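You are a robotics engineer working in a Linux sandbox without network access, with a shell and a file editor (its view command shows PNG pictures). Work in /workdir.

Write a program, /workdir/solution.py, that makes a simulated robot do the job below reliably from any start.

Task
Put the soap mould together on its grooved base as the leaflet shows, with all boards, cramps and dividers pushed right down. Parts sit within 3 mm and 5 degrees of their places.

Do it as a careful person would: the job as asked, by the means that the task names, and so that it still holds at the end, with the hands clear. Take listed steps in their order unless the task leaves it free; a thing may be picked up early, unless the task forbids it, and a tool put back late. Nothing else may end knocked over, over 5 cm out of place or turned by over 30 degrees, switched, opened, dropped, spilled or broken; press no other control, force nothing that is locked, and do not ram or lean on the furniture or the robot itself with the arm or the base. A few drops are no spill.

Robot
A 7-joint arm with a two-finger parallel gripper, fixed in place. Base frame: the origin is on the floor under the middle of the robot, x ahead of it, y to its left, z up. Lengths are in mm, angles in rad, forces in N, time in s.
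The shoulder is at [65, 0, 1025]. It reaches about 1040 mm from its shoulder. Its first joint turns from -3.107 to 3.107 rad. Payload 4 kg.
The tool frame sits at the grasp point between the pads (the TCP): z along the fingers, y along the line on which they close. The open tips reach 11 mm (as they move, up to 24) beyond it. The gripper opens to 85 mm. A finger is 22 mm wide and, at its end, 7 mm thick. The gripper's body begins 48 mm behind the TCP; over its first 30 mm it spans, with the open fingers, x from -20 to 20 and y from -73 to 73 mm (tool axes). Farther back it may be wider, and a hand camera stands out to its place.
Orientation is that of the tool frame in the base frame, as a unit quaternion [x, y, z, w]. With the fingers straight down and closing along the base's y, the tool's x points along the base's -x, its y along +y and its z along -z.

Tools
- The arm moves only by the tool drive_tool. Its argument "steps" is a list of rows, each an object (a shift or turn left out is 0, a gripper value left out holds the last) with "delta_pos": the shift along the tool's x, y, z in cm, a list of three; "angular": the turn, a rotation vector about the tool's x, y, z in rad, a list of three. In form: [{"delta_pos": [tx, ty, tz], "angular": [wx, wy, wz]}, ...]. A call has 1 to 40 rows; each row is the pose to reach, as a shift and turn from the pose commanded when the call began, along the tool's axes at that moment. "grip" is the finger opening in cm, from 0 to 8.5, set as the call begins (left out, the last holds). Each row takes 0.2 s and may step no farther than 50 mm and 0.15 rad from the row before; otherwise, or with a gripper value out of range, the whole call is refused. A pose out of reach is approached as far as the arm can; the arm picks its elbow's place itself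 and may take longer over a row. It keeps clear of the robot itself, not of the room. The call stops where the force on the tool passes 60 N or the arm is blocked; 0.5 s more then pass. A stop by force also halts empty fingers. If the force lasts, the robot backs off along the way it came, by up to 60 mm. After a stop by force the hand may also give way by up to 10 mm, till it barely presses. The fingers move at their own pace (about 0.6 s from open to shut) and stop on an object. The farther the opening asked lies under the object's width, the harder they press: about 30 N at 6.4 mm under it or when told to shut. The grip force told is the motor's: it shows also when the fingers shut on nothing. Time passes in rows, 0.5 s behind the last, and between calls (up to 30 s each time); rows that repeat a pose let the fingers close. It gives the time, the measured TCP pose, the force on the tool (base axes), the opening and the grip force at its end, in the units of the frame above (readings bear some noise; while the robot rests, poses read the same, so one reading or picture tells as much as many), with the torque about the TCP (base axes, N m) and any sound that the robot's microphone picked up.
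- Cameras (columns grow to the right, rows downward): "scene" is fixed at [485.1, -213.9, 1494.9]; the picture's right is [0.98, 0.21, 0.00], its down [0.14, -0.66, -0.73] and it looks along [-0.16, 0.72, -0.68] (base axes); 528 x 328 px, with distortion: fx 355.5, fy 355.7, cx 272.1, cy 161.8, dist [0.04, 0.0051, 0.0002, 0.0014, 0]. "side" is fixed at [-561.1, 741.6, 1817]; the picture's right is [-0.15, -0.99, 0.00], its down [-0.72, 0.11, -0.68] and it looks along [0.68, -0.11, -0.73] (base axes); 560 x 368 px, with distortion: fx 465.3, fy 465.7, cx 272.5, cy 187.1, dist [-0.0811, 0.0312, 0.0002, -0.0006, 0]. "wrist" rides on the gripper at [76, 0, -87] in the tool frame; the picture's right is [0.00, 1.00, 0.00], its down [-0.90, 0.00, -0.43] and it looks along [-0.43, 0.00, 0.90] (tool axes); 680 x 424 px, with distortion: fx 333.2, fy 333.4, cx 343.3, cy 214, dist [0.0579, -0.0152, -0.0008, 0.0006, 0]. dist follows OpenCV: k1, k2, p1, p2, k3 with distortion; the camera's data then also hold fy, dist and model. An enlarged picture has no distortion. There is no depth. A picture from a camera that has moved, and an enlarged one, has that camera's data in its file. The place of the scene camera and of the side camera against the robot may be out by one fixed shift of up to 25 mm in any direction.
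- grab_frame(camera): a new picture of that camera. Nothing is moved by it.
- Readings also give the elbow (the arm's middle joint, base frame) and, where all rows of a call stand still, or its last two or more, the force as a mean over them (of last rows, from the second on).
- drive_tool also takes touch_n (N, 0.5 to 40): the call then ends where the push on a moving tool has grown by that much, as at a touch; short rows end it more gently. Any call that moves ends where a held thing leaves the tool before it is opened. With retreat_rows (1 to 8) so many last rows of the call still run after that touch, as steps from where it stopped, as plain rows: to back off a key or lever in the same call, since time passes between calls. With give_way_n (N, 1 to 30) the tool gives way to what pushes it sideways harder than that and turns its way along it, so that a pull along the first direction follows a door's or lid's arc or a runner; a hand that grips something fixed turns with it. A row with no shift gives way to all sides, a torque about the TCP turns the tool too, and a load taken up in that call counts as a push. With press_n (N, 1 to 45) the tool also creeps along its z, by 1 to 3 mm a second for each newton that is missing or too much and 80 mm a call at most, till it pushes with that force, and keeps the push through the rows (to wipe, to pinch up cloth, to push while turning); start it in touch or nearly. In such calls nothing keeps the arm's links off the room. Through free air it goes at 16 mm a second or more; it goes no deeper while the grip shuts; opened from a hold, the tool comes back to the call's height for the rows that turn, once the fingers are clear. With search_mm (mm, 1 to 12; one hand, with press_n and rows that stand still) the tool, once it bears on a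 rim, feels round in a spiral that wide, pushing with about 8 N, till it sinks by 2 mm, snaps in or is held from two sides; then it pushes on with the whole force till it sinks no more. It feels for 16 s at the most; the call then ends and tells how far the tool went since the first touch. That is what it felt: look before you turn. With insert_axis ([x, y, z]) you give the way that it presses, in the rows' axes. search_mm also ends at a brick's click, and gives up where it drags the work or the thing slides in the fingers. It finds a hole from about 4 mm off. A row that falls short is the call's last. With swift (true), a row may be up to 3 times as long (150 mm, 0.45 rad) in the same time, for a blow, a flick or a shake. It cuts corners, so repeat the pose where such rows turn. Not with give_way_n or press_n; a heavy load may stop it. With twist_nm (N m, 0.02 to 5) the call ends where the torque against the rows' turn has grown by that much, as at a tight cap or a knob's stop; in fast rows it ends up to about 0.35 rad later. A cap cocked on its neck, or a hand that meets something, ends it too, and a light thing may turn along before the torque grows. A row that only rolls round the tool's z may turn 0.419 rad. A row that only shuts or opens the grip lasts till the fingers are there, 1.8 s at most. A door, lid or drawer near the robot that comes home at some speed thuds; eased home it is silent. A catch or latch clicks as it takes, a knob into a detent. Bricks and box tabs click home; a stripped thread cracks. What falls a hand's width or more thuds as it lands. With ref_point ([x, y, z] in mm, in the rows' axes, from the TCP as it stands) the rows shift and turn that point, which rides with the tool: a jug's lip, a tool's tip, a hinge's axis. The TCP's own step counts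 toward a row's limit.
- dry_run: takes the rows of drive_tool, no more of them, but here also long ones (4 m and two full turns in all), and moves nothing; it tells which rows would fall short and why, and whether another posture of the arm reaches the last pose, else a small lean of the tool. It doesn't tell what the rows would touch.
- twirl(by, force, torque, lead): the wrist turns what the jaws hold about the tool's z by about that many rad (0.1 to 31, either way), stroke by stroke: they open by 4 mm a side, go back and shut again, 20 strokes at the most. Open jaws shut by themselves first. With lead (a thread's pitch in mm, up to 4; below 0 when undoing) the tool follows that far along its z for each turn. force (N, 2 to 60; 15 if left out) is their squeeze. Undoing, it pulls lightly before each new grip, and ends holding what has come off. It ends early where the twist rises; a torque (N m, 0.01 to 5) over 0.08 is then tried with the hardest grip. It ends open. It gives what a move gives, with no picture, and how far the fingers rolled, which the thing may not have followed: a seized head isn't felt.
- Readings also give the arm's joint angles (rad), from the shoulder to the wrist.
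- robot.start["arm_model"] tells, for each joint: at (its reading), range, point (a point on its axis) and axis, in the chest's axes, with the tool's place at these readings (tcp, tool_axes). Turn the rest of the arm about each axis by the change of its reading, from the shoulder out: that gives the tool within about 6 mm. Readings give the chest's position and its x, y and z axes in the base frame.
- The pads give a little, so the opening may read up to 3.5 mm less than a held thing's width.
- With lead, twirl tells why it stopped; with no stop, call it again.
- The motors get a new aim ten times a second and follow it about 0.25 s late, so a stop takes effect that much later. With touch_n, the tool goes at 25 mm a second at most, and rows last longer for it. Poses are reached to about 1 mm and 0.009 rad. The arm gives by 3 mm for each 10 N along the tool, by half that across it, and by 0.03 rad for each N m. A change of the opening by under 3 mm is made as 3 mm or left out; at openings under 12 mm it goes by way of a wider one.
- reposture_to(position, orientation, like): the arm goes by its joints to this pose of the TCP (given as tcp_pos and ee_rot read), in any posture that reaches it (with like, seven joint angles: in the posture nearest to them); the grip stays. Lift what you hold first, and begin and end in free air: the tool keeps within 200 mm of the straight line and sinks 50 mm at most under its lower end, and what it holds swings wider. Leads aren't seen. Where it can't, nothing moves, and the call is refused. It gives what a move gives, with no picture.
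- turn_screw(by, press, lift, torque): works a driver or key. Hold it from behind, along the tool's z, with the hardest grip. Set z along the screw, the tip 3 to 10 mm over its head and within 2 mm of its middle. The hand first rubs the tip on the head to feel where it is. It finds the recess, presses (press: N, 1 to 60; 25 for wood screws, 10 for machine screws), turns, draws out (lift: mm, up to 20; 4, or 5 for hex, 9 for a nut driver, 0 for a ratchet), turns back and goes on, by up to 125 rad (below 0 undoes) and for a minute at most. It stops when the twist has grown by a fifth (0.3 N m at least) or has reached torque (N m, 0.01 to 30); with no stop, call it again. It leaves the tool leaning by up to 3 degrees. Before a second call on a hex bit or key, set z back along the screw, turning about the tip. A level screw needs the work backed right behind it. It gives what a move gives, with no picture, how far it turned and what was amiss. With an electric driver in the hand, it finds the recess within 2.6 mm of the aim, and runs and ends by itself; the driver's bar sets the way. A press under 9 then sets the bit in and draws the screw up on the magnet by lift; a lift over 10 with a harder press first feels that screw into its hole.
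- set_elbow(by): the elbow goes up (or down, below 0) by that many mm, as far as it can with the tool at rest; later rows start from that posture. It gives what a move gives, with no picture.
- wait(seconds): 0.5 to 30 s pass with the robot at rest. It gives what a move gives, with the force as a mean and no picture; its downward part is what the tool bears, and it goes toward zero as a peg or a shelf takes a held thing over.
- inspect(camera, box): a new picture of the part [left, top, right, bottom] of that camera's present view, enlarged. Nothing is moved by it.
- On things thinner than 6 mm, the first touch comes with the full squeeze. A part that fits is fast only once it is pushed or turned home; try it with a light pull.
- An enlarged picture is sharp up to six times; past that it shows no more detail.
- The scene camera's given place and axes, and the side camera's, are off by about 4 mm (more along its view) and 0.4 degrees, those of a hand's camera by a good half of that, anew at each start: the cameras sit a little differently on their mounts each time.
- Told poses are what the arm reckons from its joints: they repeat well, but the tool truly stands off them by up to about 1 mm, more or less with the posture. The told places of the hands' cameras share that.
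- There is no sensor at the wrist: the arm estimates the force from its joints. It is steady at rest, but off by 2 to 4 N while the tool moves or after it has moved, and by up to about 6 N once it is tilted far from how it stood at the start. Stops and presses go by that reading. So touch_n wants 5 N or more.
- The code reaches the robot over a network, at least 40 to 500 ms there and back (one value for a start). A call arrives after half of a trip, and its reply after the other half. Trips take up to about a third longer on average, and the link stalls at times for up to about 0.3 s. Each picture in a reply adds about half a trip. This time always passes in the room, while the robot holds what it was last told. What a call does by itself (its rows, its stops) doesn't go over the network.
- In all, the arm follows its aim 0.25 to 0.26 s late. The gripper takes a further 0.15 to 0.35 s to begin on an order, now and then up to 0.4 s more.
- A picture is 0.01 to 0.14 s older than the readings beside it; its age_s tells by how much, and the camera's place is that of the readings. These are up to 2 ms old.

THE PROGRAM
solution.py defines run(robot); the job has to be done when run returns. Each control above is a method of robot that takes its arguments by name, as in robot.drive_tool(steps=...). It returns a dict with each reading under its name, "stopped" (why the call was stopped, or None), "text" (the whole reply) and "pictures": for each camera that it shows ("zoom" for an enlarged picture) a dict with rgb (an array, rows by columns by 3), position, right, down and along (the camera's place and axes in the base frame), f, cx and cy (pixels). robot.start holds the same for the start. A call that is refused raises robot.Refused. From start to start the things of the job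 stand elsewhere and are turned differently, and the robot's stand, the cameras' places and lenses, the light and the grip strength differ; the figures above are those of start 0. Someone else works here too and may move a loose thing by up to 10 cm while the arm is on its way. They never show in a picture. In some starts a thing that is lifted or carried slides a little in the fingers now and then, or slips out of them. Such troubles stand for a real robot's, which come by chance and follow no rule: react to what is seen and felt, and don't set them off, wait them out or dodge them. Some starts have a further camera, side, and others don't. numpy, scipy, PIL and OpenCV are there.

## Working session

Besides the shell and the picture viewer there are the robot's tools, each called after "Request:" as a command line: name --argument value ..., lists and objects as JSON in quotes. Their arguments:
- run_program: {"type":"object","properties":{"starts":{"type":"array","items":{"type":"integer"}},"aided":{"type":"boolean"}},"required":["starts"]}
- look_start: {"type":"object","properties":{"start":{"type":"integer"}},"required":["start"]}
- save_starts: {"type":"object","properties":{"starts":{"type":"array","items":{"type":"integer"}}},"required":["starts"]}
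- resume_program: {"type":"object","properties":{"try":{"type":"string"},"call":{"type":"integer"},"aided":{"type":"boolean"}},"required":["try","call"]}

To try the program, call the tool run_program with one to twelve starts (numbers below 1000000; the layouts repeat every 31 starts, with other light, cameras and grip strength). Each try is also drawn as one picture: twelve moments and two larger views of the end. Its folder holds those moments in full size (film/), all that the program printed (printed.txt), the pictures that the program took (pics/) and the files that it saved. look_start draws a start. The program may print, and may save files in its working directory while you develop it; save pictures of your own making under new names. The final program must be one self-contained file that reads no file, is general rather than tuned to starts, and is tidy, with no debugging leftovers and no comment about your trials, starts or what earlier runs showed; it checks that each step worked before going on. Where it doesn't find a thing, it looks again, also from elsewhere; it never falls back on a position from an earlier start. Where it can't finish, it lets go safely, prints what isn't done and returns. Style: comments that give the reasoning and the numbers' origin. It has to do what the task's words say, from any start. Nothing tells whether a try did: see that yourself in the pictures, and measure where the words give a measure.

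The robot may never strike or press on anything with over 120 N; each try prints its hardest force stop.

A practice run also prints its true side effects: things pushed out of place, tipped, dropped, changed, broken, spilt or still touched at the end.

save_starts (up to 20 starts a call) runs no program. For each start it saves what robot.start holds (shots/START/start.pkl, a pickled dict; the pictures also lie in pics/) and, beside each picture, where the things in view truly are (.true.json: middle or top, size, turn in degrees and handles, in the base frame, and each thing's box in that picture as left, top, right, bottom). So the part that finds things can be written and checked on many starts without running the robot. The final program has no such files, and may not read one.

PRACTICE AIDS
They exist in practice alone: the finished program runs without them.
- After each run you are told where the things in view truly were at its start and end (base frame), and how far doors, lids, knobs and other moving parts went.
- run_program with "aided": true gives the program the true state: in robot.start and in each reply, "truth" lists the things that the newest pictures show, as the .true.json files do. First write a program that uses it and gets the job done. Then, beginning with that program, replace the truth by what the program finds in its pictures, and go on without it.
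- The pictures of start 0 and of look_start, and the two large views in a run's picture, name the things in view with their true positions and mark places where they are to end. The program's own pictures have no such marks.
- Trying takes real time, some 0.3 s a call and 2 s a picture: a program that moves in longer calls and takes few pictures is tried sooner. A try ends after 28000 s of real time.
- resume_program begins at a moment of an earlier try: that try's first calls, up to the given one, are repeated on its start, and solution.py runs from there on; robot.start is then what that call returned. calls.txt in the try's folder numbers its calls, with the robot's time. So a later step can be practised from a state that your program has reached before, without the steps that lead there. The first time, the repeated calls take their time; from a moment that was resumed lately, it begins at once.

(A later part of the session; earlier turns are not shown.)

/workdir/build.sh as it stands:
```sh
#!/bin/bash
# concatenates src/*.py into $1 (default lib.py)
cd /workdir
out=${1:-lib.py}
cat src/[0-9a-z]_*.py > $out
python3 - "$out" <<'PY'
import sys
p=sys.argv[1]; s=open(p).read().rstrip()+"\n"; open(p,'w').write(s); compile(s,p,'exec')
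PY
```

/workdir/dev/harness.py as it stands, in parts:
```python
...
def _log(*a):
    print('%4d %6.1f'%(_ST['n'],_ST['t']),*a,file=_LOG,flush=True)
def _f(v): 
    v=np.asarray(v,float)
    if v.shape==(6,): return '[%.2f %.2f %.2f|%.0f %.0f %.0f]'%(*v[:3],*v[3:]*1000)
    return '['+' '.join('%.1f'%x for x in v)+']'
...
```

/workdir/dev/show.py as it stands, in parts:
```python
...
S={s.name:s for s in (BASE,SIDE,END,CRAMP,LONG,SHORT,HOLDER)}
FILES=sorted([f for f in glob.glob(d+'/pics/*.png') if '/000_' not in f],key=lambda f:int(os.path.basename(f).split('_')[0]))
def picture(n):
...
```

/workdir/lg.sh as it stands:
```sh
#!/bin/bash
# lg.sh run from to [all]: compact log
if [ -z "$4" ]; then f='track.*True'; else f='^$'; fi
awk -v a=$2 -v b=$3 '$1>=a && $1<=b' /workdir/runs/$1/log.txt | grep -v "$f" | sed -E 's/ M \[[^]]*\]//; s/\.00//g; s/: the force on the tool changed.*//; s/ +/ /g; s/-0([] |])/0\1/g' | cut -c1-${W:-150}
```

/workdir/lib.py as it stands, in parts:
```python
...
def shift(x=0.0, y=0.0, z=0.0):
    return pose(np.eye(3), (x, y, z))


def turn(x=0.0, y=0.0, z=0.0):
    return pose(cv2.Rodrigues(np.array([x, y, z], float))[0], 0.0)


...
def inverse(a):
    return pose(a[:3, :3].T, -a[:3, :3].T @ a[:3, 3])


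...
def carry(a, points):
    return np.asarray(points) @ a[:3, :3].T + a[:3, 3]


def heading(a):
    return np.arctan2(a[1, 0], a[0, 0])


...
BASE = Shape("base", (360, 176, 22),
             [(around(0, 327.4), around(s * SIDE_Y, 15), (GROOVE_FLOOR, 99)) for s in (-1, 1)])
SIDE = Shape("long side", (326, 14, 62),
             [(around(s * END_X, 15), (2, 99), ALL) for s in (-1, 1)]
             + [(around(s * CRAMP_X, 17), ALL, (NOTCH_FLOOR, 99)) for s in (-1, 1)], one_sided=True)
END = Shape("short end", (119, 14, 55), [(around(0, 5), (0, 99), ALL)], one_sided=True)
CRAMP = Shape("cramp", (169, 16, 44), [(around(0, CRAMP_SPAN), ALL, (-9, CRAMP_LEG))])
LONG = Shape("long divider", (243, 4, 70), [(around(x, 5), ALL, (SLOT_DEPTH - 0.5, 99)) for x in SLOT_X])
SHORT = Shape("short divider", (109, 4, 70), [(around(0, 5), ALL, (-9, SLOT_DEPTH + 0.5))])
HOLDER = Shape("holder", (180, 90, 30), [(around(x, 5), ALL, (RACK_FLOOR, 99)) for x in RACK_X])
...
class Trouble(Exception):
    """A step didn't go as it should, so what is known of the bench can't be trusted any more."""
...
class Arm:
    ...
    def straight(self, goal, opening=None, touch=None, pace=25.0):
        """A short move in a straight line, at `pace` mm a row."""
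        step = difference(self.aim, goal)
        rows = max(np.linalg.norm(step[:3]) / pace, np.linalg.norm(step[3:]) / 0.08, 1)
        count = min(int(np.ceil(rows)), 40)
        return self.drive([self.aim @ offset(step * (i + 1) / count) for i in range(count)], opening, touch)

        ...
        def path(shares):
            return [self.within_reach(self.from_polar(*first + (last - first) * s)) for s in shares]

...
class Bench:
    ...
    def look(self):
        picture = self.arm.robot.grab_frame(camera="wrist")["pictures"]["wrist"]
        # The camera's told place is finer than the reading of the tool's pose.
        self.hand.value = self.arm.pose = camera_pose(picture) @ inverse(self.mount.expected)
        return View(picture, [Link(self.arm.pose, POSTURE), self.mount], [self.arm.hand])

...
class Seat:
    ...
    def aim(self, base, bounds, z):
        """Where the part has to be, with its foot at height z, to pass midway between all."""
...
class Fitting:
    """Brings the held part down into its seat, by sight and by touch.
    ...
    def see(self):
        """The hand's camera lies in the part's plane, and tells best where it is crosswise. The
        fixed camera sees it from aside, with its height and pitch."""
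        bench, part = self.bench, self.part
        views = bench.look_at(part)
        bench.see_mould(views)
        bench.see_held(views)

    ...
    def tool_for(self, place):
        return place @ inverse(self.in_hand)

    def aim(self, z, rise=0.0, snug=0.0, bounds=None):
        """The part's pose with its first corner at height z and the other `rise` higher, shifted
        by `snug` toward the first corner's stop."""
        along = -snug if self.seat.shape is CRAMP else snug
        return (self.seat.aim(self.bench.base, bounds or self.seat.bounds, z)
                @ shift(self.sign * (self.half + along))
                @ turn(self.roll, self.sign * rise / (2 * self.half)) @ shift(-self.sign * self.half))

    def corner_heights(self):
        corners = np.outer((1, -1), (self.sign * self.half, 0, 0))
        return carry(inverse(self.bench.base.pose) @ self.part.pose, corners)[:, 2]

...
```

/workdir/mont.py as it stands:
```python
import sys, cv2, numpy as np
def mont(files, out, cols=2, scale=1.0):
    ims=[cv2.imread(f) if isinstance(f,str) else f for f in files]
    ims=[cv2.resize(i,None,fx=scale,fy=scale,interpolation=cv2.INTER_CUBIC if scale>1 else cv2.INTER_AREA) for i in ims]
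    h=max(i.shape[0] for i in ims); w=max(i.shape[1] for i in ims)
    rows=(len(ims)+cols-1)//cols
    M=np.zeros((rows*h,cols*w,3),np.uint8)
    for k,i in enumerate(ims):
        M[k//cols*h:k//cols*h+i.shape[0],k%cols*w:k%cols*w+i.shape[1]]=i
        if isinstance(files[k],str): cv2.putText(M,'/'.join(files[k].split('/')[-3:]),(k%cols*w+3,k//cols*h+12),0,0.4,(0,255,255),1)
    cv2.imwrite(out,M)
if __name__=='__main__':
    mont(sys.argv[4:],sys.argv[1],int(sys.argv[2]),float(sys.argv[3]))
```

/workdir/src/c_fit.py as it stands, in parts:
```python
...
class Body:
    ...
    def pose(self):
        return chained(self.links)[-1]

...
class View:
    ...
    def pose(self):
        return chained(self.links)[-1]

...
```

View /workdir/tmp/b.png

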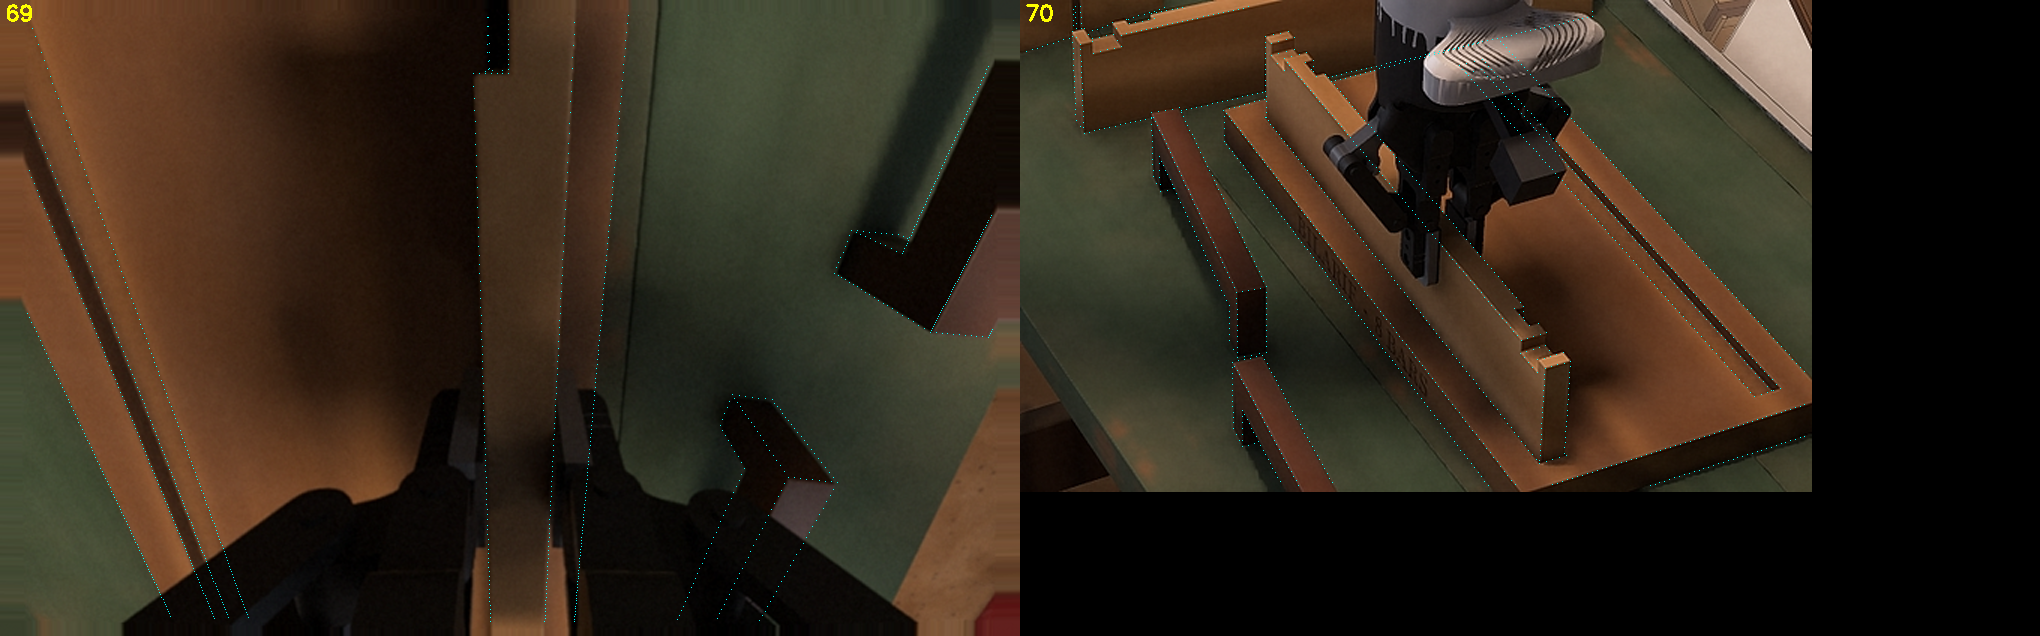

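View /workdir/tmp/a.png

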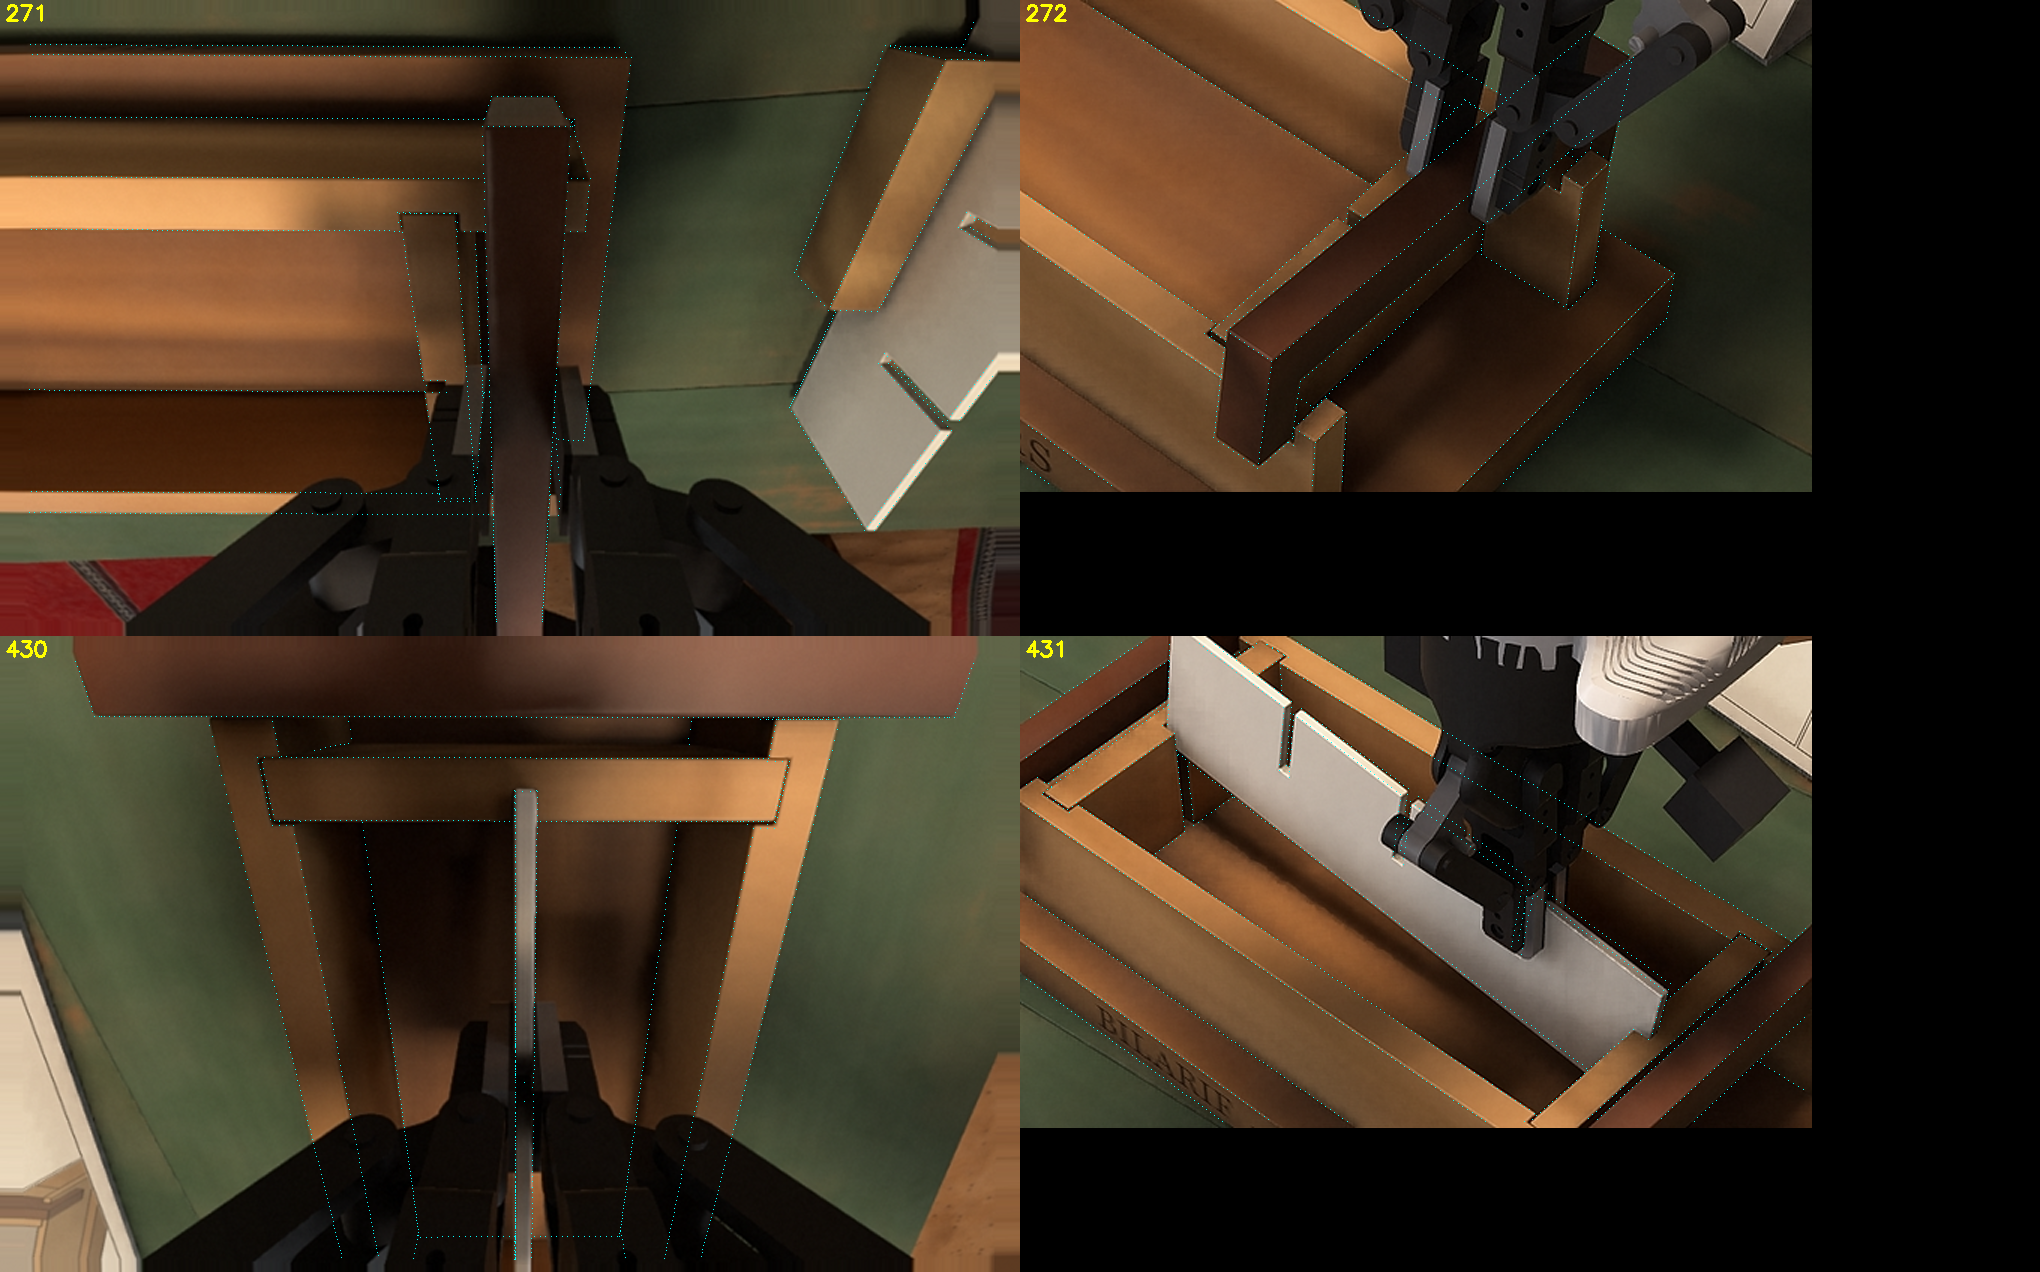

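```bash
cd /workdir && cat > dev/forces.py <<'E'
# python3 dev/forces.py run from to : force in the hand's level axes, held part's corners in the base's frame
from viz import *
d=sys.argv[1]; start,REC,FITS=pickle.load(open('runs/'+d+'/rec.pkl','rb'))
S={s.name:s for s in (BASE,SIDE,END,CRAMP,LONG,SHORT,HOLDER)}
for n in range(int(sys.argv[2]),int(sys.argv[3])+1):
    name,kw,r=REC[n-1]
    if 'steps' in kw:
        T=pose(Rotation.from_quat(r['ee_rot']).as_matrix(),r['tcp_pos']); R=turn(z=heading(T))[:3,:3]
        st=kw['steps'][-1]
        print(n,'step',np.round(T[:3,:3]@np.array(st['delta_pos'])*10@R,1),'F',np.round(np.array(r['ft_force'])@R,1),'M',np.round(np.array(r['moment'])@R,2),'stop' if r['stopped'] else '')
    f=[x for x in FITS if x[0]==n]
    if f and name=='inspect':
        B=f[-1][2]; b=inverse(B[0][1])
        if len(sys.argv)>4: print('    sides',[np.round(carry(b@p,[(x,-7,54) for x in (-147,147)])[:,1],1).tolist() for a,p in B[1:3]],'held',np.round(carry(b@B[-1][1],[(x,0,0) for x in (-69.5,69.5)]),1).tolist())
E
python3 dev/forces.py 019_start23 261 326 s
```

```text
262 step [-0.1  0.9 -0.1] F [1.5 1.1 0.8] M [-0.09  0.12  0.06] 
264 step [ -0.1   0.  -13.4] F [ 2.4 -0.3  3.6] M [-0.1   0.26  0.15] 
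    sides [[-69.9, -69.1], [69.4, 69.3]] held [[-146.5, 68.7, 73.0], [-146.4, -70.1, 64.9]]
267 step [-1.4 -0.2  0.6] F [ 3.2 -0.4  2.8] M [0.09 0.45 0.04] 
    sides [[-69.9, -68.9], [69.7, 69.9]] held [[-146.3, 69.1, 72.7], [-146.0, -69.8, 67.0]]
270 step [-0.   0.  -6.7] F [2.5 0.1 5.8] M [ 0.02  0.29 -0.09] 
    sides [[-69.2, -68.8], [69.8, 70.0]] held [[-146.1, 69.6, 71.1], [-146.1, -68.8, 59.1]]
273 step [-0.1  0.  -1. ] F [2.  0.4 4.4] M [-0.03  0.09 -0.07] 
    sides [[-68.4, -68.4], [70.2, 70.3]] held [[-146.0, 70.0, 71.0], [-146.1, -68.3, 57.3]]
276 step [-1.7  0.  21.1] F [ 2.2 -1.2 -4.5] M [ 0.3   0.07 -0.07] 
    sides [[-69.8, -69.1], [70.0, 69.8]] held [[-145.4, 67.8, 83.6], [-145.9, -71.1, 78.0]]
279 step [ 0.7 -0.3  1.7] F [ 2.6 -0.4 -3.5] M [ 0.23  0.05 -0.02] 
281 step [-0.8  0.7 -0.3] F [ 1.9  0.  -2.7] M [0.13 0.07 0.  ] 
283 step [-0.3 -1.  -0.3] F [ 2.2  1.2 -2. ] M [-0.01  0.06  0.  ] 
285 step [  0.1  -0.  -13.9] F [ 1.2  0.3 -0.2] M [-0.05  0.09  0.1 ] 
    sides [[-69.7, -68.9], [69.9, 69.2]] held [[-146.6, 68.3, 71.4], [-146.1, -70.7, 67.6]]
288 step [-0.4 -0.  -1.2] F [1.1 0.  0.1] M [-0.04  0.02  0.03] 
    sides [[-69.8, -68.9], [70.0, 69.5]] held [[-146.6, 68.5, 71.3], [-145.9, -70.3, 65.7]]
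291 step [-1.2 -0.8  0.9] F [ 3.1  0.5 -1.6] M [ 0.02 -0.02 -0.03] 
293 step [-0.1  0.3  0.5] F [ 2.1  0.6 -1.7] M [ 0.09  0.01 -0.05] 
295 step [-0.1 -0.8 -0. ] F [ 3.1  1.1 -3. ] M [ 0.06 -0.01 -0.07] 
297 step [-0.  0.  0.] F [ 3.4  1.3 -3.2] M [ 0.05 -0.   -0.06] 
299 step [-0. -0. -0.] F [ 3.8  1.9 -3.4] M [ 0.04 -0.04 -0.08] 
    sides [[-68.4, -68.5], [71.1, 70.1]] held [[-147.0, 70.3, 72.4], [-146.9, -68.5, 66.5]]
302 step [ 0.   0.1 -6.4] F [1.9 2.  7.6] M [ 0.11  0.22 -0.04] 
    sides [[-69.2, -68.7], [70.7, 70.1]] held [[-147.4, 69.7, 72.2], [-147.2, -69.1, 65.9]]
305 step [-0. -0. -1.] F [4.4 1.7 4. ] M [-0.03  0.25 -0.09] 
    sides [[-68.1, -68.2], [71.0, 70.6]] held [[-147.5, 70.4, 70.7], [-147.6, -68.2, 60.6]]
308 step [ 1.   0.9 19.7] F [ 2.2  0.4 -3.5] M [0.22 0.34 0.02] 
    sides [[-68.1, -68.8], [70.8, 69.6]] held [[-146.7, 69.1, 85.2], [-146.6, -69.8, 79.8]]
311 step [ 1.1 -0.1 -0.1] F [ 1.3  0.5 -3.5] M [ 0.08  0.33 -0.01] 
313 step [-0.3  0.4  0.5] F [ 1.9  0.9 -2.8] M [ 0.12  0.3  -0.04] 
315 step [ -0.   -0.  -13.4] F [ 2.8 -0.6  0.4] M [0.15 0.25 0.12] 
    sides [[-69.2, -68.7], [71.3, 67.7]] held [[-147.3, 68.2, 73.0], [-146.9, -70.7, 67.0]]
318 step [-0.6 -0.1 -0.9] F [ 3.3 -0.1  0.7] M [0.03 0.32 0.2 ] 
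    sides [[-69.3, -68.7], [71.0, 68.3]] held [[-146.5, 68.5, 71.9], [-146.9, -70.4, 66.2]]
321 step [-0.   0.  -5.9] F [ 2.2 -0.3  5.5] M [0.11 0.45 0.14] 
    sides [[-69.7, -68.3], [70.3, 69.1]] held [[-146.2, 68.7, 70.7], [-146.7, -69.9, 61.0]]
324 step [-0.1  0.  -1. ] F [2.4 0.3 4.6] M [0.12 0.34 0.03] 
    sides [[-68.7, -67.9], [70.5, 69.9]] held [[-146.2, 69.8, 70.3], [-147.0, -68.7, 58.3]]
```

```bash
cd /workdir && cat > dev/crop.py <<'E'
# python3 dev/crop.py run cols scale gain call:x0,y0,x1,y1 ... -> tmp/a.png (no overlay)
from viz import *
import glob,os
d='runs/'+sys.argv[1]; start,REC,FITS=pickle.load(open(d+'/rec.pkl','rb'))
FILES=sorted([f for f in glob.glob(d+'/pics/*.png') if '/000_' not in f],key=lambda f:int(os.path.basename(f).split('_')[0]))
ims=[]
for a in sys.argv[5:]:
    n,*b=a.split(':'); n=int(n)
    while not REC[n-1][2].get('pictures'): n-=1
    im=cv2.imread(FILES[sum(1 for r in REC[:n] if r[2].get('pictures'))-1])
    if b: x0,y0,x1,y1=map(int,b[0].split(',')); im=im[y0:y1,x0:x1]
    s=float(sys.argv[3]); im=(255*(im/255.)**(1/float(sys.argv[4]))).astype(np.uint8)
    im=cv2.resize(im,None,fx=s,fy=s,interpolation=cv2.INTER_CUBIC); cv2.putText(im,str(n),(5,20),0,0.7,(0,255,255),2); ims.append(im)
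mont(ims,'tmp/a.png',int(sys.argv[2]))
E
python3 dev/crop.py 019_start23 3 2 1.5 266:90,100,330,328 304:90,100,330,328 307:90,100,330,328 265:220,100,460,360 303:220,100,460,360 306:220,100,460,360
```

```text
(no output)
```

View /workdir/tmp/a.png

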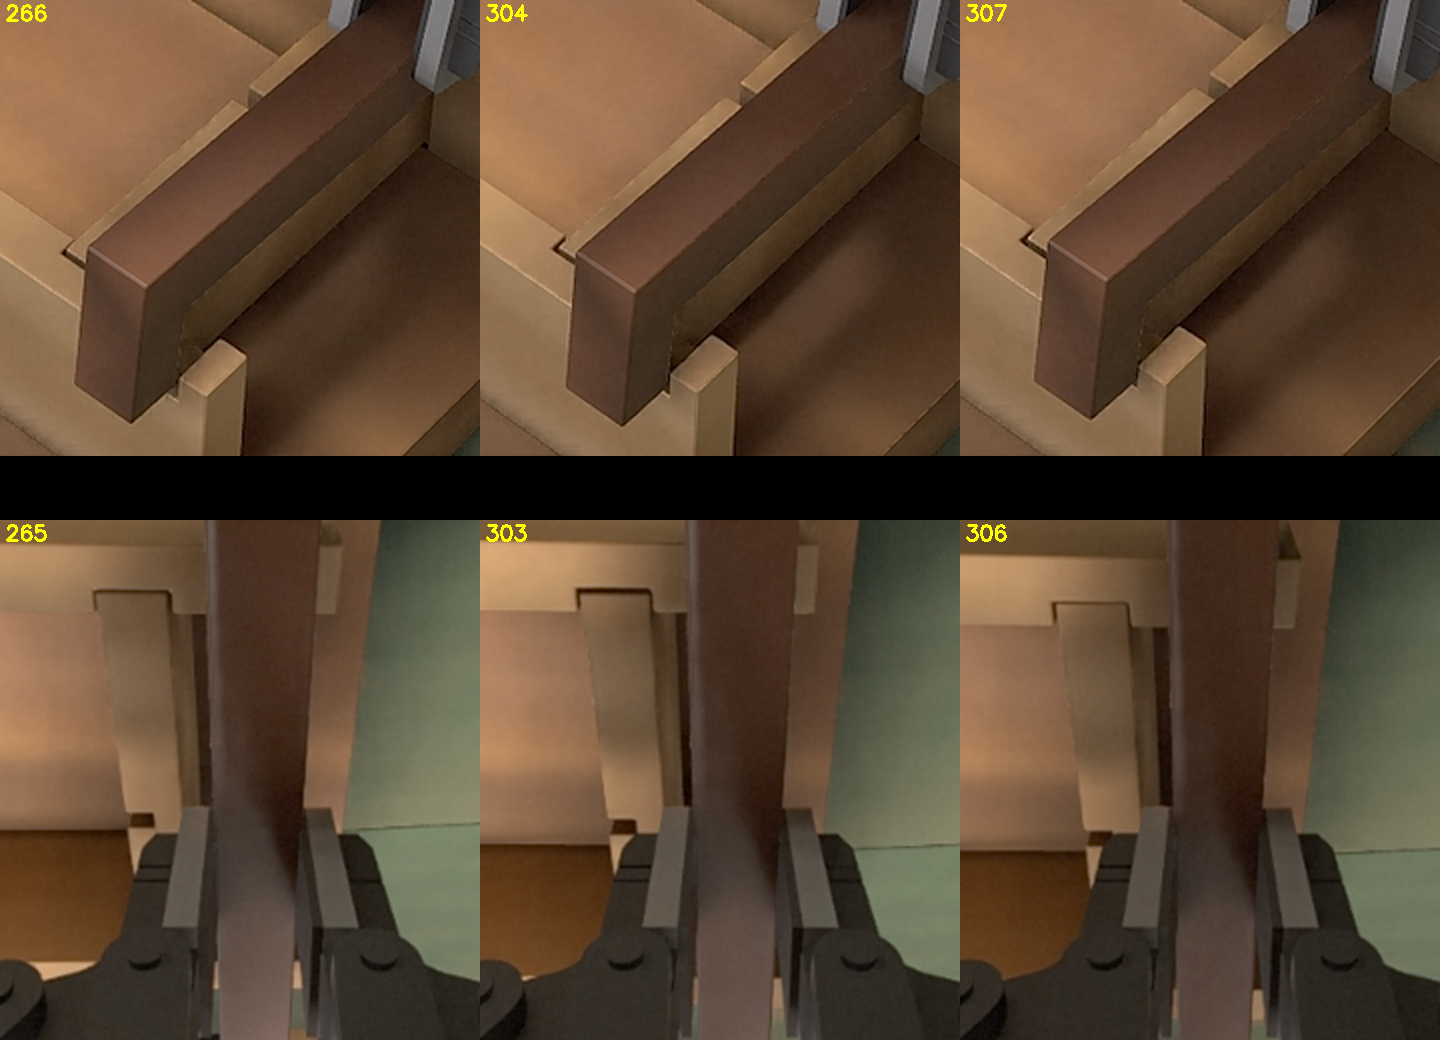

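```bash
cd /workdir && cat > tmp/exp.py <<'E'

_done=set()
def _level_up(self,z,dx,dy):
    pts=np.outer((1,-1),(self.sign*self.half,0,0)); trim=np.zeros(3)
    for turns in range(8):
        goal=self.aim(z)@shift(dx,dy)
        self.arm.straight(self.tool_for(goal@shift(*trim)@turn(x=0.006*np.sin(2.4*turns))),pace=10)
        if turns==0: self.see()
        else: self.bench.look()
        m=(carry(inverse(self.aim(z)@shift(dx,dy))@self.part.pose,pts)-pts).mean(0)
        if (abs(m)<(0.3,0.25,1)).all(): break
        trim=np.clip(trim-0.6*m,-1.2,1.2)
def _where(self):
    pts=np.outer((1,-1),(self.sign*self.half,0,0))
    m=carry(inverse(self.aim(self.seat.rim))@self.part.pose,pts)-pts
    return 'x %.1f y %.1f %.1f z %.1f %.1f'%(m[0,0],*m[:,1],*m[:,2])
def _insert(self):
    seat=self.seat; R=self.part.pose[:3,:3]
    if seat.shape not in _done:
        _done.add(seat.shape)
        for dx,dy in ((0,1),(0,-1.6),(0,2.4),(1.3,0),(-2,0),(3,0)):
            _level_up(self,seat.clear+3,dx,dy); a=_where(self); f=self.arm.force
            self.arm.straight(shift(z=seat.rim-5.5-self.corner_heights().mean())@self.arm.aim,touch=12,pace=1.5); self.see()
            _log('EXP',seat.shape.name[-5:],a,'->',_where(self),'F',_f((self.arm.force-f)@R))
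            self.arm.straight(shift(z=seat.clear-seat.rim+10)@self.arm.aim,pace=4)
    _level_up(self,seat.clear+3,0,0); a=_where(self); f=self.arm.force
    st=self.arm.straight(shift(z=seat.place[2,3]-3-self.corner_heights().mean())@self.arm.aim,touch=14,pace=2); self.see()
    _log('EXP FINAL',seat.shape.name[-5:],a,'->',_where(self),'F',_f((self.arm.force-f)@R),st,'floor',seat.place[2,3]-seat.rim)
    if self.corner_heights().max()>seat.place[2,3]+3: raise Trouble('not down')
Fitting.insert=_insert
E
./build.sh; cat lib.py dev/harness.py tmp/exp.py > solution.py
```

```text
(no output)
```

Request:
run_program --starts '[8]' --aided true

```text
start 8: the program ran to its end; ended at 88 s after 43 calls; force stops 0; side effects: none; picture: runs/020_start8/film.png
truly, at the start (base frame, mm): grooved mould base middle [473.0, 441.0, 751.0], turned -45.0 degrees; long mould side middle [321.0, 600.0, 772.0], turned 42.0 degrees; short mould end middle [157.0, 582.0, 768.0], turned -40.0 degrees; dark wooden cramp middle [438.0, 212.0, 762.0], turned 40.0 degrees; long mould side middle [250.0, 610.0, 772.0], turned 42.0 degrees; short mould end middle [154.0, 678.0, 768.0], turned 109.0 degrees; dark wooden cramp middle [315.0, 398.0, 762.0], turned -143.0 degrees; long white divider middle [611.0, 179.0, 783.0], turned 26.0 degrees; short white divider middle [631.0, 139.0, 783.0], turned -64.0 degrees; short white divider middle [650.0, 98.0, 783.0], turned -64.0 degrees; short white divider middle [670.0, 58.0, 783.0], turned -64.0 degrees
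truly, at the end (base frame, mm): grooved mould base middle [473.0, 441.0, 752.0], turned -45.0 degrees; long mould side middle [321.0, 600.0, 772.0], turned 42.0 degrees; short mould end middle [157.0, 582.0, 768.0], turned -40.0 degrees; dark wooden cramp middle [438.0, 212.0, 762.0], turned 40.0 degrees; long mould side middle [520.0, 489.0, 787.0], turned 135.0 degrees; short mould end middle [154.0, 678.0, 768.0], turned 109.0 degrees; dark wooden cramp middle [315.0, 398.0, 762.0], turned -143.0 degrees; long white divider middle [611.0, 179.0, 783.0], turned 26.0 degrees; short white divider middle [631.0, 139.0, 783.0], turned -64.0 degrees; short white divider middle [650.0, 98.0, 783.0], turned -64.0 degrees; short white divider middle [670.0, 58.0, 783.0], turned -64.0 degrees; leaflet middle [596.0, 744.0, 873.0], turned -43.0 degrees; divider holder middle [641.0, 118.0, 755.0], turned -64.0 degrees
stopped ({reply['stopped']})")
<run_path>.Trouble: the arm stopped (stopped in row 5: the held thing left the tool; the commanded pose is now the measured one)

real 95 s ['43:the arm stopped (stopped in row 5: the held thing left the t']
```

```bash
cd /workdir && grep -h "EXP\|PICK\|TROUB" runs/020_start8/log.txt | cut -c1-140
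```

```text
  25   35.1 PICK long side [249.1 609.0 739.7] x 40 pitch 0.00 depth 28 roll 0.00
  43   88.2 TROUBLE the arm stopped (stopped in row 5: the held thing left the tool; the commanded pose is now the measured one)
```

```bash
cd /workdir && W=220 ./lg.sh 020_start8 31 43 all | grep -v "truth-est"; ./lg.sh 019_start8 31 43; python3 - <<'E'
import pickle
s,R,F=pickle.load(open('/workdir/runs/020_start8/rec.pkl','rb'))
r=R[-1][2]; print([k for k in r]); print(r['text'][:900])
E
```

```text
 31 74.0 track long side True 0.90/16 [-0.01 0.02 0|0 0 0] top[0.62 0.23 0.04|0 0 -1]
 32 76.2 drive [0 0 0|0 0 0]x4 {'grip': 0.0} F [0.3 -1.2 0.9] w 14.0 
 34 76.2 track long side held True 0.86/14 0.86/52 [-0.30 0.01 -0.57|1 -3 -5] 
 35 78.1 drive [-0.01 0.02 -30|0 0 0]x3 F [-0.4 -1.0 -1.5] w 14.0 
 35 78.1 PUT long side [0.0 -62.0 15.0]
 36 80.0 drive [-0.22 0.27 -97.21|-2 2 -1]x6 F [1.8 -2.1 -2.8] w 14.0 
 37 83.8 drive [68.48 171.92 0.52|-2 -3 -1618]x16 F [1.4 -2.4 -0.4] w 14.0 
 39 83.8 track base True 0.88/34 0.87/44 [-0.01 0.07 0|0 0 -1] top[0.06 -0.26 0.21|0 0 0]
 39 83.8 track long side held True 0.68/13 0.86/62 [1.26 -0.13 -0.17|-1 0 8] 
 40 86.2 drive [-61.04 -1.16 0.17|1 0 9]x5 F [1.6 -1.8 -1.7] w 14.0 
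 42 86.2 track base True 0.92/29 0.84/51 [0.07 -0.10 0|0 0 1] top[-0.15 -0.15 0.57|0 0 0]
 42 86.2 track long side held True 0.67/13 0.84/61 [-0.45 0.01 0.73|-1 1 0] 
 43 88.2 drive [1.43 -0.94 101.97|1 1 -1]x11 F [0.4 -0.6 0.2] w 0.0 stopped in row 5: the held thing left the tool; the commande thud
 43 88.2 TROUBLE the arm stopped (stopped in row 5: the held thing left the tool; the commanded pose is now the measured one)
 43 88.2 Traceback (most recent call last):
 32 72.5 drive [0 0 0|0 0 0]x4 {'grip': 0.0} F [0.1 -2.3 -0.8] w 14.0 
 35 74.2 drive [-0.01 0.01 -30|0 0 0]x3 F [1.7 -1.2 -0.7] w 14.0 
 35 74.2 PUT long side [0.0 -62.0 15.0]
 36 76.1 drive [-0.32 -0.19 -97.09|1 -2 1]x6 F [1.7 0.0 -1.5] w 14.0 
 37 79.9 drive [-45.41 376.84 0.06|6 -4 1523]x16 F [1.2 -1.7 -2.6] w 14.0 
 40 82.2 drive [-60.62 0.14 0.60|-1 6 6]x5 F [0.5 -1.3 -1.1] w 14.0 
 42 82.2 track truth-est [-1.6 0.4 0.2] BAD
 43 84.9 drive [-0.85 -0.62 99.40|-1 -19 -1]x7 F [1.0 -2.0 -0.9] w 14.0 
['stopped', 'text', 'time_s', 'tcp_pos', 'ee_rot', 'ft_force', 'moment', 'grip_width', 'gripper_force', 'joint angles', 'elbow', "joints allow a turn about the tool's z of", 'chest position', 'chest axes', 'heard', 'stopped in row 5', 'truth', 'pictures']
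time_s: 88.2
tcp_pos: [488.3, 511.6, 882.8]
ee_rot: [0.385, 0.923, -0.003, 0.002]
ft_force: [0.4, -0.6, 0.2]
moment: [0.29, 0.04, 0.07]
grip_width: 0.0
gripper_force: 24.2
joint angles: [0.853, 1.023, -0.066, 0.717, 0.061, 1.407, 1.452]
elbow: [300.0, 267.2, 1243.8]
joints allow a turn about the tool's z of: [4.887, -1.745]
chest position: [-0.2, 0.0, 1024.9]
chest axes: [[1.0, 0.0, 0.0], [0.0, 1.0, 0.0], [0.0, 0.0, 1.0]]
heard: thud
stopped in row 5: the held thing left the tool; the commanded pose is now the measured one
```

Request:
run_program --starts '[8,23]' --aided true

```text
start 8: the program ran to its end; ended at 337 s after 317 calls; force stops 0; side effects: none; picture: runs/021_start8/film.png
truly, at the start (base frame, mm): grooved mould base middle [473.0, 441.0, 751.0], turned -45.0 degrees; long mould side middle [321.0, 600.0, 772.0], turned 42.0 degrees; short mould end middle [157.0, 582.0, 768.0], turned -40.0 degrees; dark wooden cramp middle [438.0, 212.0, 762.0], turned 40.0 degrees; long mould side middle [250.0, 610.0, 772.0], turned 42.0 degrees; short mould end middle [154.0, 678.0, 768.0], turned 109.0 degrees; dark wooden cramp middle [315.0, 398.0, 762.0], turned -143.0 degrees; long white divider middle [611.0, 179.0, 783.0], turned 26.0 degrees; short white divider middle [631.0, 139.0, 783.0], turned -64.0 degrees; short white divider middle [650.0, 98.0, 783.0], turned -64.0 degrees; short white divider middle [670.0, 58.0, 783.0], turned -64.0 degrees
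truly, at the end (base frame, mm): grooved mould base middle [472.0, 440.0, 751.0], turned -45.0 degrees; long mould side middle [516.0, 485.0, 786.0], turned 135.0 degrees; short mould end middle [558.0, 354.0, 790.0], turned 135.0 degrees; dark wooden cramp middle [438.0, 212.0, 762.0], turned 40.0 degrees; long mould side middle [427.0, 397.0, 786.0], turned -45.0 degrees; short mould end middle [385.0, 529.0, 790.0], turned -45.0 degrees; dark wooden cramp middle [315.0, 402.0, 764.0], turned -145.0 degrees; long white divider middle [611.0, 179.0, 783.0], turned 26.0 degrees; short white divider middle [631.0, 139.0, 783.0], turned -64.0 degrees; short white divider middle [650.0, 98.0, 783.0], turned -64.0 degrees; short white divider middle [670.0, 58.0, 783.0], turned -64.0 degrees; divider holder middle [641.0, 118.0, 755.0], turned -64.0 degrees
stopped ({reply['stopped']})")
<run_path>.Trouble: the arm stopped (stopped in row 6: the held thing left the tool; the commanded pose is now the measured one)

real 399 s ['317:the arm stopped (stopped in row 6: the held thing left the t']

start 23: the program ran to its end; ended at 562 s after 420 calls; force stops 0; side effects: mould cramp0 is still touched; picture: runs/021_start23/film.png
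truly, at the start (base frame, mm): grooved mould base middle [419.0, 379.0, 752.0], turned -53.0 degrees; long mould side middle [281.0, 546.0, 772.0], turned 39.0 degrees; short mould end middle [98.0, 593.0, 768.0], turned -49.0 degrees; dark wooden cramp middle [416.0, 142.0, 763.0], turned 42.0 degrees; long mould side middle [257.0, 626.0, 772.0], turned 38.0 degrees; short mould end middle [166.0, 738.0, 768.0], turned 10.0 degrees; dark wooden cramp middle [299.0, 214.0, 763.0], turned 43.0 degrees; long white divider middle [630.0, 171.0, 784.0], turned 36.0 degrees; short white divider middle [657.0, 134.0, 784.0], turned -54.0 degrees; short white divider middle [683.0, 98.0, 784.0], turned -54.0 degrees; short white divider middle [710.0, 62.0, 784.0], turned -54.0 degrees
truly, at the end (base frame, mm): grooved mould base middle [419.0, 378.0, 752.0], turned -53.0 degrees; long mould side middle [372.0, 339.0, 791.0], turned -53.0 degrees; short mould end middle [346.0, 474.0, 790.0], turned -53.0 degrees; dark wooden cramp middle [511.0, 261.0, 838.0], turned 127.0 degrees; long mould side middle [471.0, 414.0, 791.0], turned 127.0 degrees; short mould end middle [496.0, 278.0, 790.0], turned 127.0 degrees; dark wooden cramp middle [299.0, 214.0, 763.0], turned 43.0 degrees; long white divider middle [630.0, 171.0, 784.0], turned 36.0 degrees; short white divider middle [657.0, 134.0, 784.0], turned -54.0 degrees; short white divider middle [683.0, 98.0, 784.0], turned -54.0 degrees; short white divider middle [710.0, 62.0, 784.0], turned -54.0 degrees; divider holder middle [670.0, 116.0, 756.0], turned -54.0 degrees; leaflet middle [639.0, 615.0, 874.0], turned -60.0 degrees; unwrapped green soap cube middle [938.0, 343.0, 763.0], turned -44.0 degrees
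max()>seat.place[2,3]+3: raise Trouble('not down')
                                                      ^^^^^^^^^^^^^^^^^^^^^^^^^
<run_path>.Trouble: not down

real 648 s ['420:not down']
```

```bash
cd /workdir && grep -h "EXP\|PICK\|TROUB" runs/021_start{8,23}/log.txt | cut -c13-140
```

```text
PICK long side [249.5 608.8 740.0] x 40 pitch 0.00 depth 28 roll 0.00
EXP  side x -0.2 y 0.6 1.4 z 2.6 2.2 -> x -0.4 y 0.2 0.2 z -5.4 -5.2 F [0.2 1.2 -0.3]
EXP  side x -0.1 y -2.0 -1.7 z 3.3 3.4 -> x -0.6 y -0.6 -0.7 z -5.3 -5.9 F [-0.8 3.6 0.6]
EXP  side x 0.0 y 2.4 2.4 z 2.4 2.5 -> x -0.0 y 2.9 2.8 z -0.4 -0.0 F [-1.1 -2.1 8.1]
EXP  side x 0.4 y 0.5 0.3 z 4.6 3.2 -> x 0.4 y -0.1 -0.1 z -5.3 -6.8 F [-0.1 1.2 0.8]
EXP  side x -2.2 y -0.1 -0.3 z 3.8 3.6 -> x -3.1 y -0.1 -0.5 z -7.4 0.0 F [0.2 -0.2 2.2]
EXP  side x 2.9 y 0.2 0.2 z 2.6 3.0 -> x 3.5 y 0.4 -0.1 z -0.3 -7.0 F [-0.0 -0.9 6.9]
EXP FINAL  side x -0.2 y 0.1 -0.0 z 3.7 3.8 -> x -0.3 y -0.2 -0.0 z -7.4 -7.0 F [1.5 -2.8 6.6] False floor -7.0
PICK long side [321.2 599.1 740.2] x 40 pitch 0.00 depth 28 roll 0.00
EXP FINAL  side x 0.4 y -0.3 0.6 z 2.8 3.0 -> x 1.5 y -0.4 -1.2 z -7.4 -8.6 F [0.2 1.5 6.6] False floor -7.0
PICK short end [156.9 582.4 740.2] x 0 pitch 0.00 depth 25 roll 0.00
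EXP t end x 0.0 y 1.6 0.8 z 2.4 2.7 -> x -0.1 y -0.3 -0.4 z -5.6 -4.8 F [-2.0 -0.6 -1.0]
EXP t end x 0.2 y -1.6 -1.7 z 2.5 1.8 -> x 0.8 y -1.8 -1.5 z 0.7 -1.1 F [0.3 -0.6 7.0]
EXP t end x 0.1 y 2.2 2.2 z 2.3 3.0 -> x 0.6 y 1.9 2.0 z 0.3 0.5 F [-1.0 -0.2 8.4]
EXP t end x 1.2 y 0.2 0.2 z 2.8 2.9 -> x 0.8 y -0.2 -0.5 z -5.5 -5.5 F [-0.6 0.2 0.2]
EXP t end x -2.0 y 0.6 0.3 z 3.4 3.5 -> x -3.5 y -0.4 -0.4 z -7.4 0.4 F [0.4 -0.4 4.5]
EXP t end x 2.7 y 0.2 0.3 z 2.7 3.1 -> x 5.0 y -0.5 -0.5 z 0.9 -5.1 F [-1.0 -0.1 5.3]
EXP FINAL t end x 0.2 y -0.3 -0.1 z 2.9 2.5 -> x 0.7 y -0.5 -0.3 z -54.1 -55.0 F [-1.6 -0.8 6.0] False floor -55.0
PICK short end [153.9 678.3 739.2] x 0 pitch 0.00 depth 25 roll 0.00
EXP FINAL t end x 0.2 y 0.2 0.2 z 2.6 2.6 -> x -0.2 y -0.7 -0.7 z -54.5 -54.6 F [0.6 0.8 5.2] False floor -55.0
PICK cramp [315.4 397.3 740.5] x 10 pitch -0.15 depth 10 roll 0.00
TROUBLE the arm stopped (stopped in row 6: the held thing left the tool; the commanded pose is now the measured one)
PICK long side [280.3 547.1 740.2] x 60 pitch -0.45 depth 28 roll 0.00
EXP  side x -0.0 y 1.0 0.7 z 3.4 2.9 -> x 0.4 y 0.2 0.2 z -5.2 -6.3 F [-0.0 0.1 0.7]
EXP  side x 0.3 y -1.6 -2.1 z 2.8 2.4 -> x 0.7 y -0.7 -0.7 z -4.8 -5.1 F [0.8 1.0 2.6]
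EXP  side x 0.2 y 3.3 2.8 z 2.5 3.0 -> x 0.4 y 3.7 2.8 z -0.3 0.1 F [0.2 -2.2 11.0]
EXP  side x 0.7 y 0.9 -0.1 z 2.9 3.9 -> x 0.5 y 0.1 -0.0 z -5.3 -7.0 F [0.2 0.4 1.3]
EXP  side x -1.8 y 0.2 -0.2 z 2.4 3.3 -> x -1.4 y 0.5 -1.2 z -1.3 -5.6 F [0.9 -1.8 8.8]
EXP  side x 3.0 y 1.0 -0.6 z 4.6 2.4 -> x 2.3 y -0.1 0.1 z -6.3 -0.1 F [-3.0 -0.5 2.8]
EXP FINAL  side x 0.2 y -0.2 0.1 z 2.4 2.8 -> x 0.5 y 0.2 0.3 z -7.5 -6.9 F [-0.5 0.5 8.0] False floor -7.0
PICK long side [256.4 627.8 740.6] x 60 pitch -0.45 depth 28 roll 0.00
EXP FINAL  side x -0.3 y 0.1 -0.5 z 2.7 3.1 -> x 0.1 y -0.4 -0.4 z -7.2 -6.3 F [-1.1 2.0 7.1] False floor -7.0
PICK short end [96.6 595.5 742.7] x 0 pitch 0.00 depth 25 roll 0.00
EXP t end x -0.2 y 0.8 0.9 z 2.8 3.1 -> x 0.0 y -0.2 0.1 z -5.6 -5.5 F [0.2 -1.3 0.4]
EXP t end x -0.2 y -2.0 -1.7 z 2.7 2.9 -> x -0.5 y -1.3 -1.7 z -0.4 0.9 F [-0.3 0.5 10.6]
EXP t end x 0.1 y 2.4 2.2 z 2.7 2.8 -> x -0.8 y 1.8 0.8 z 0.8 -0.1 F [2.1 -0.3 10.3]
EXP t end x 1.3 y -0.3 0.1 z 3.0 2.8 -> x 0.7 y -0.5 0.1 z -5.5 -5.7 F [-0.3 -0.5 1.8]
EXP t end x -1.8 y 0.3 0.1 z 2.9 2.8 -> x -3.7 y 0.3 0.0 z 1.0 -6.0 F [0.4 -0.7 5.1]
EXP t end x 2.9 y 1.1 1.1 z 3.0 2.6 -> x 3.9 y 0.3 0.8 z -7.1 0.5 F [-1.8 0.4 4.9]
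EXP FINAL t end x 0.0 y -0.3 -0.1 z 2.5 2.6 -> x -0.4 y -0.3 -0.2 z -54.2 -54.4 F [1.7 2.1 7.1] False floor -55.0
PICK short end [164.2 739.5 740.2] x 0 pitch -0.15 depth 25 roll 0.00
EXP FINAL t end x 0.2 y -0.2 -0.0 z 4.0 3.4 -> x -0.2 y -0.1 -0.1 z -54.7 -55.1 F [-1.6 -0.3 8.6] False floor -55.0
PICK cramp [415.2 143.6 739.5] x 10 pitch -0.15 depth 10 roll 0.00
EXP cramp x -0.1 y 1.2 1.0 z 10.6 10.5 -> x 0.4 y 0.8 0.9 z -4.9 -5.6 F [-2.1 -0.8 0.9]
EXP cramp x 0.3 y -1.0 -0.8 z 10.6 10.6 -> x 0.3 y -1.9 -1.6 z -5.8 -6.3 F [0.1 -0.8 3.3]
EXP cramp x 0.1 y 2.5 2.6 z 10.9 11.1 -> x -0.2 y 2.7 2.8 z -6.0 -5.8 F [0.1 -0.1 0.3]
EXP cramp x 1.3 y 0.3 0.2 z 11.4 11.4 -> x -0.1 y 0.1 0.5 z -7.4 1.5 F [1.4 -1.3 6.9]
EXP cramp x -1.9 y 0.4 0.1 z 11.5 10.6 -> x 0.0 y -0.2 0.2 z 2.1 0.9 F [-1.5 -0.6 11.5]
EXP cramp x 2.9 y 0.3 -0.1 z 11.3 11.1 -> x -0.0 y -0.1 -0.0 z 1.9 7.0 F [0.9 -0.9 2.0]
EXP FINAL cramp x 0.2 y -0.1 0.5 z 11.5 11.1 -> x 1.2 y -0.7 0.3 z 8.0 7.6 F [0.2 -1.2 0.9] True floor -24.0
TROUBLE not down
```

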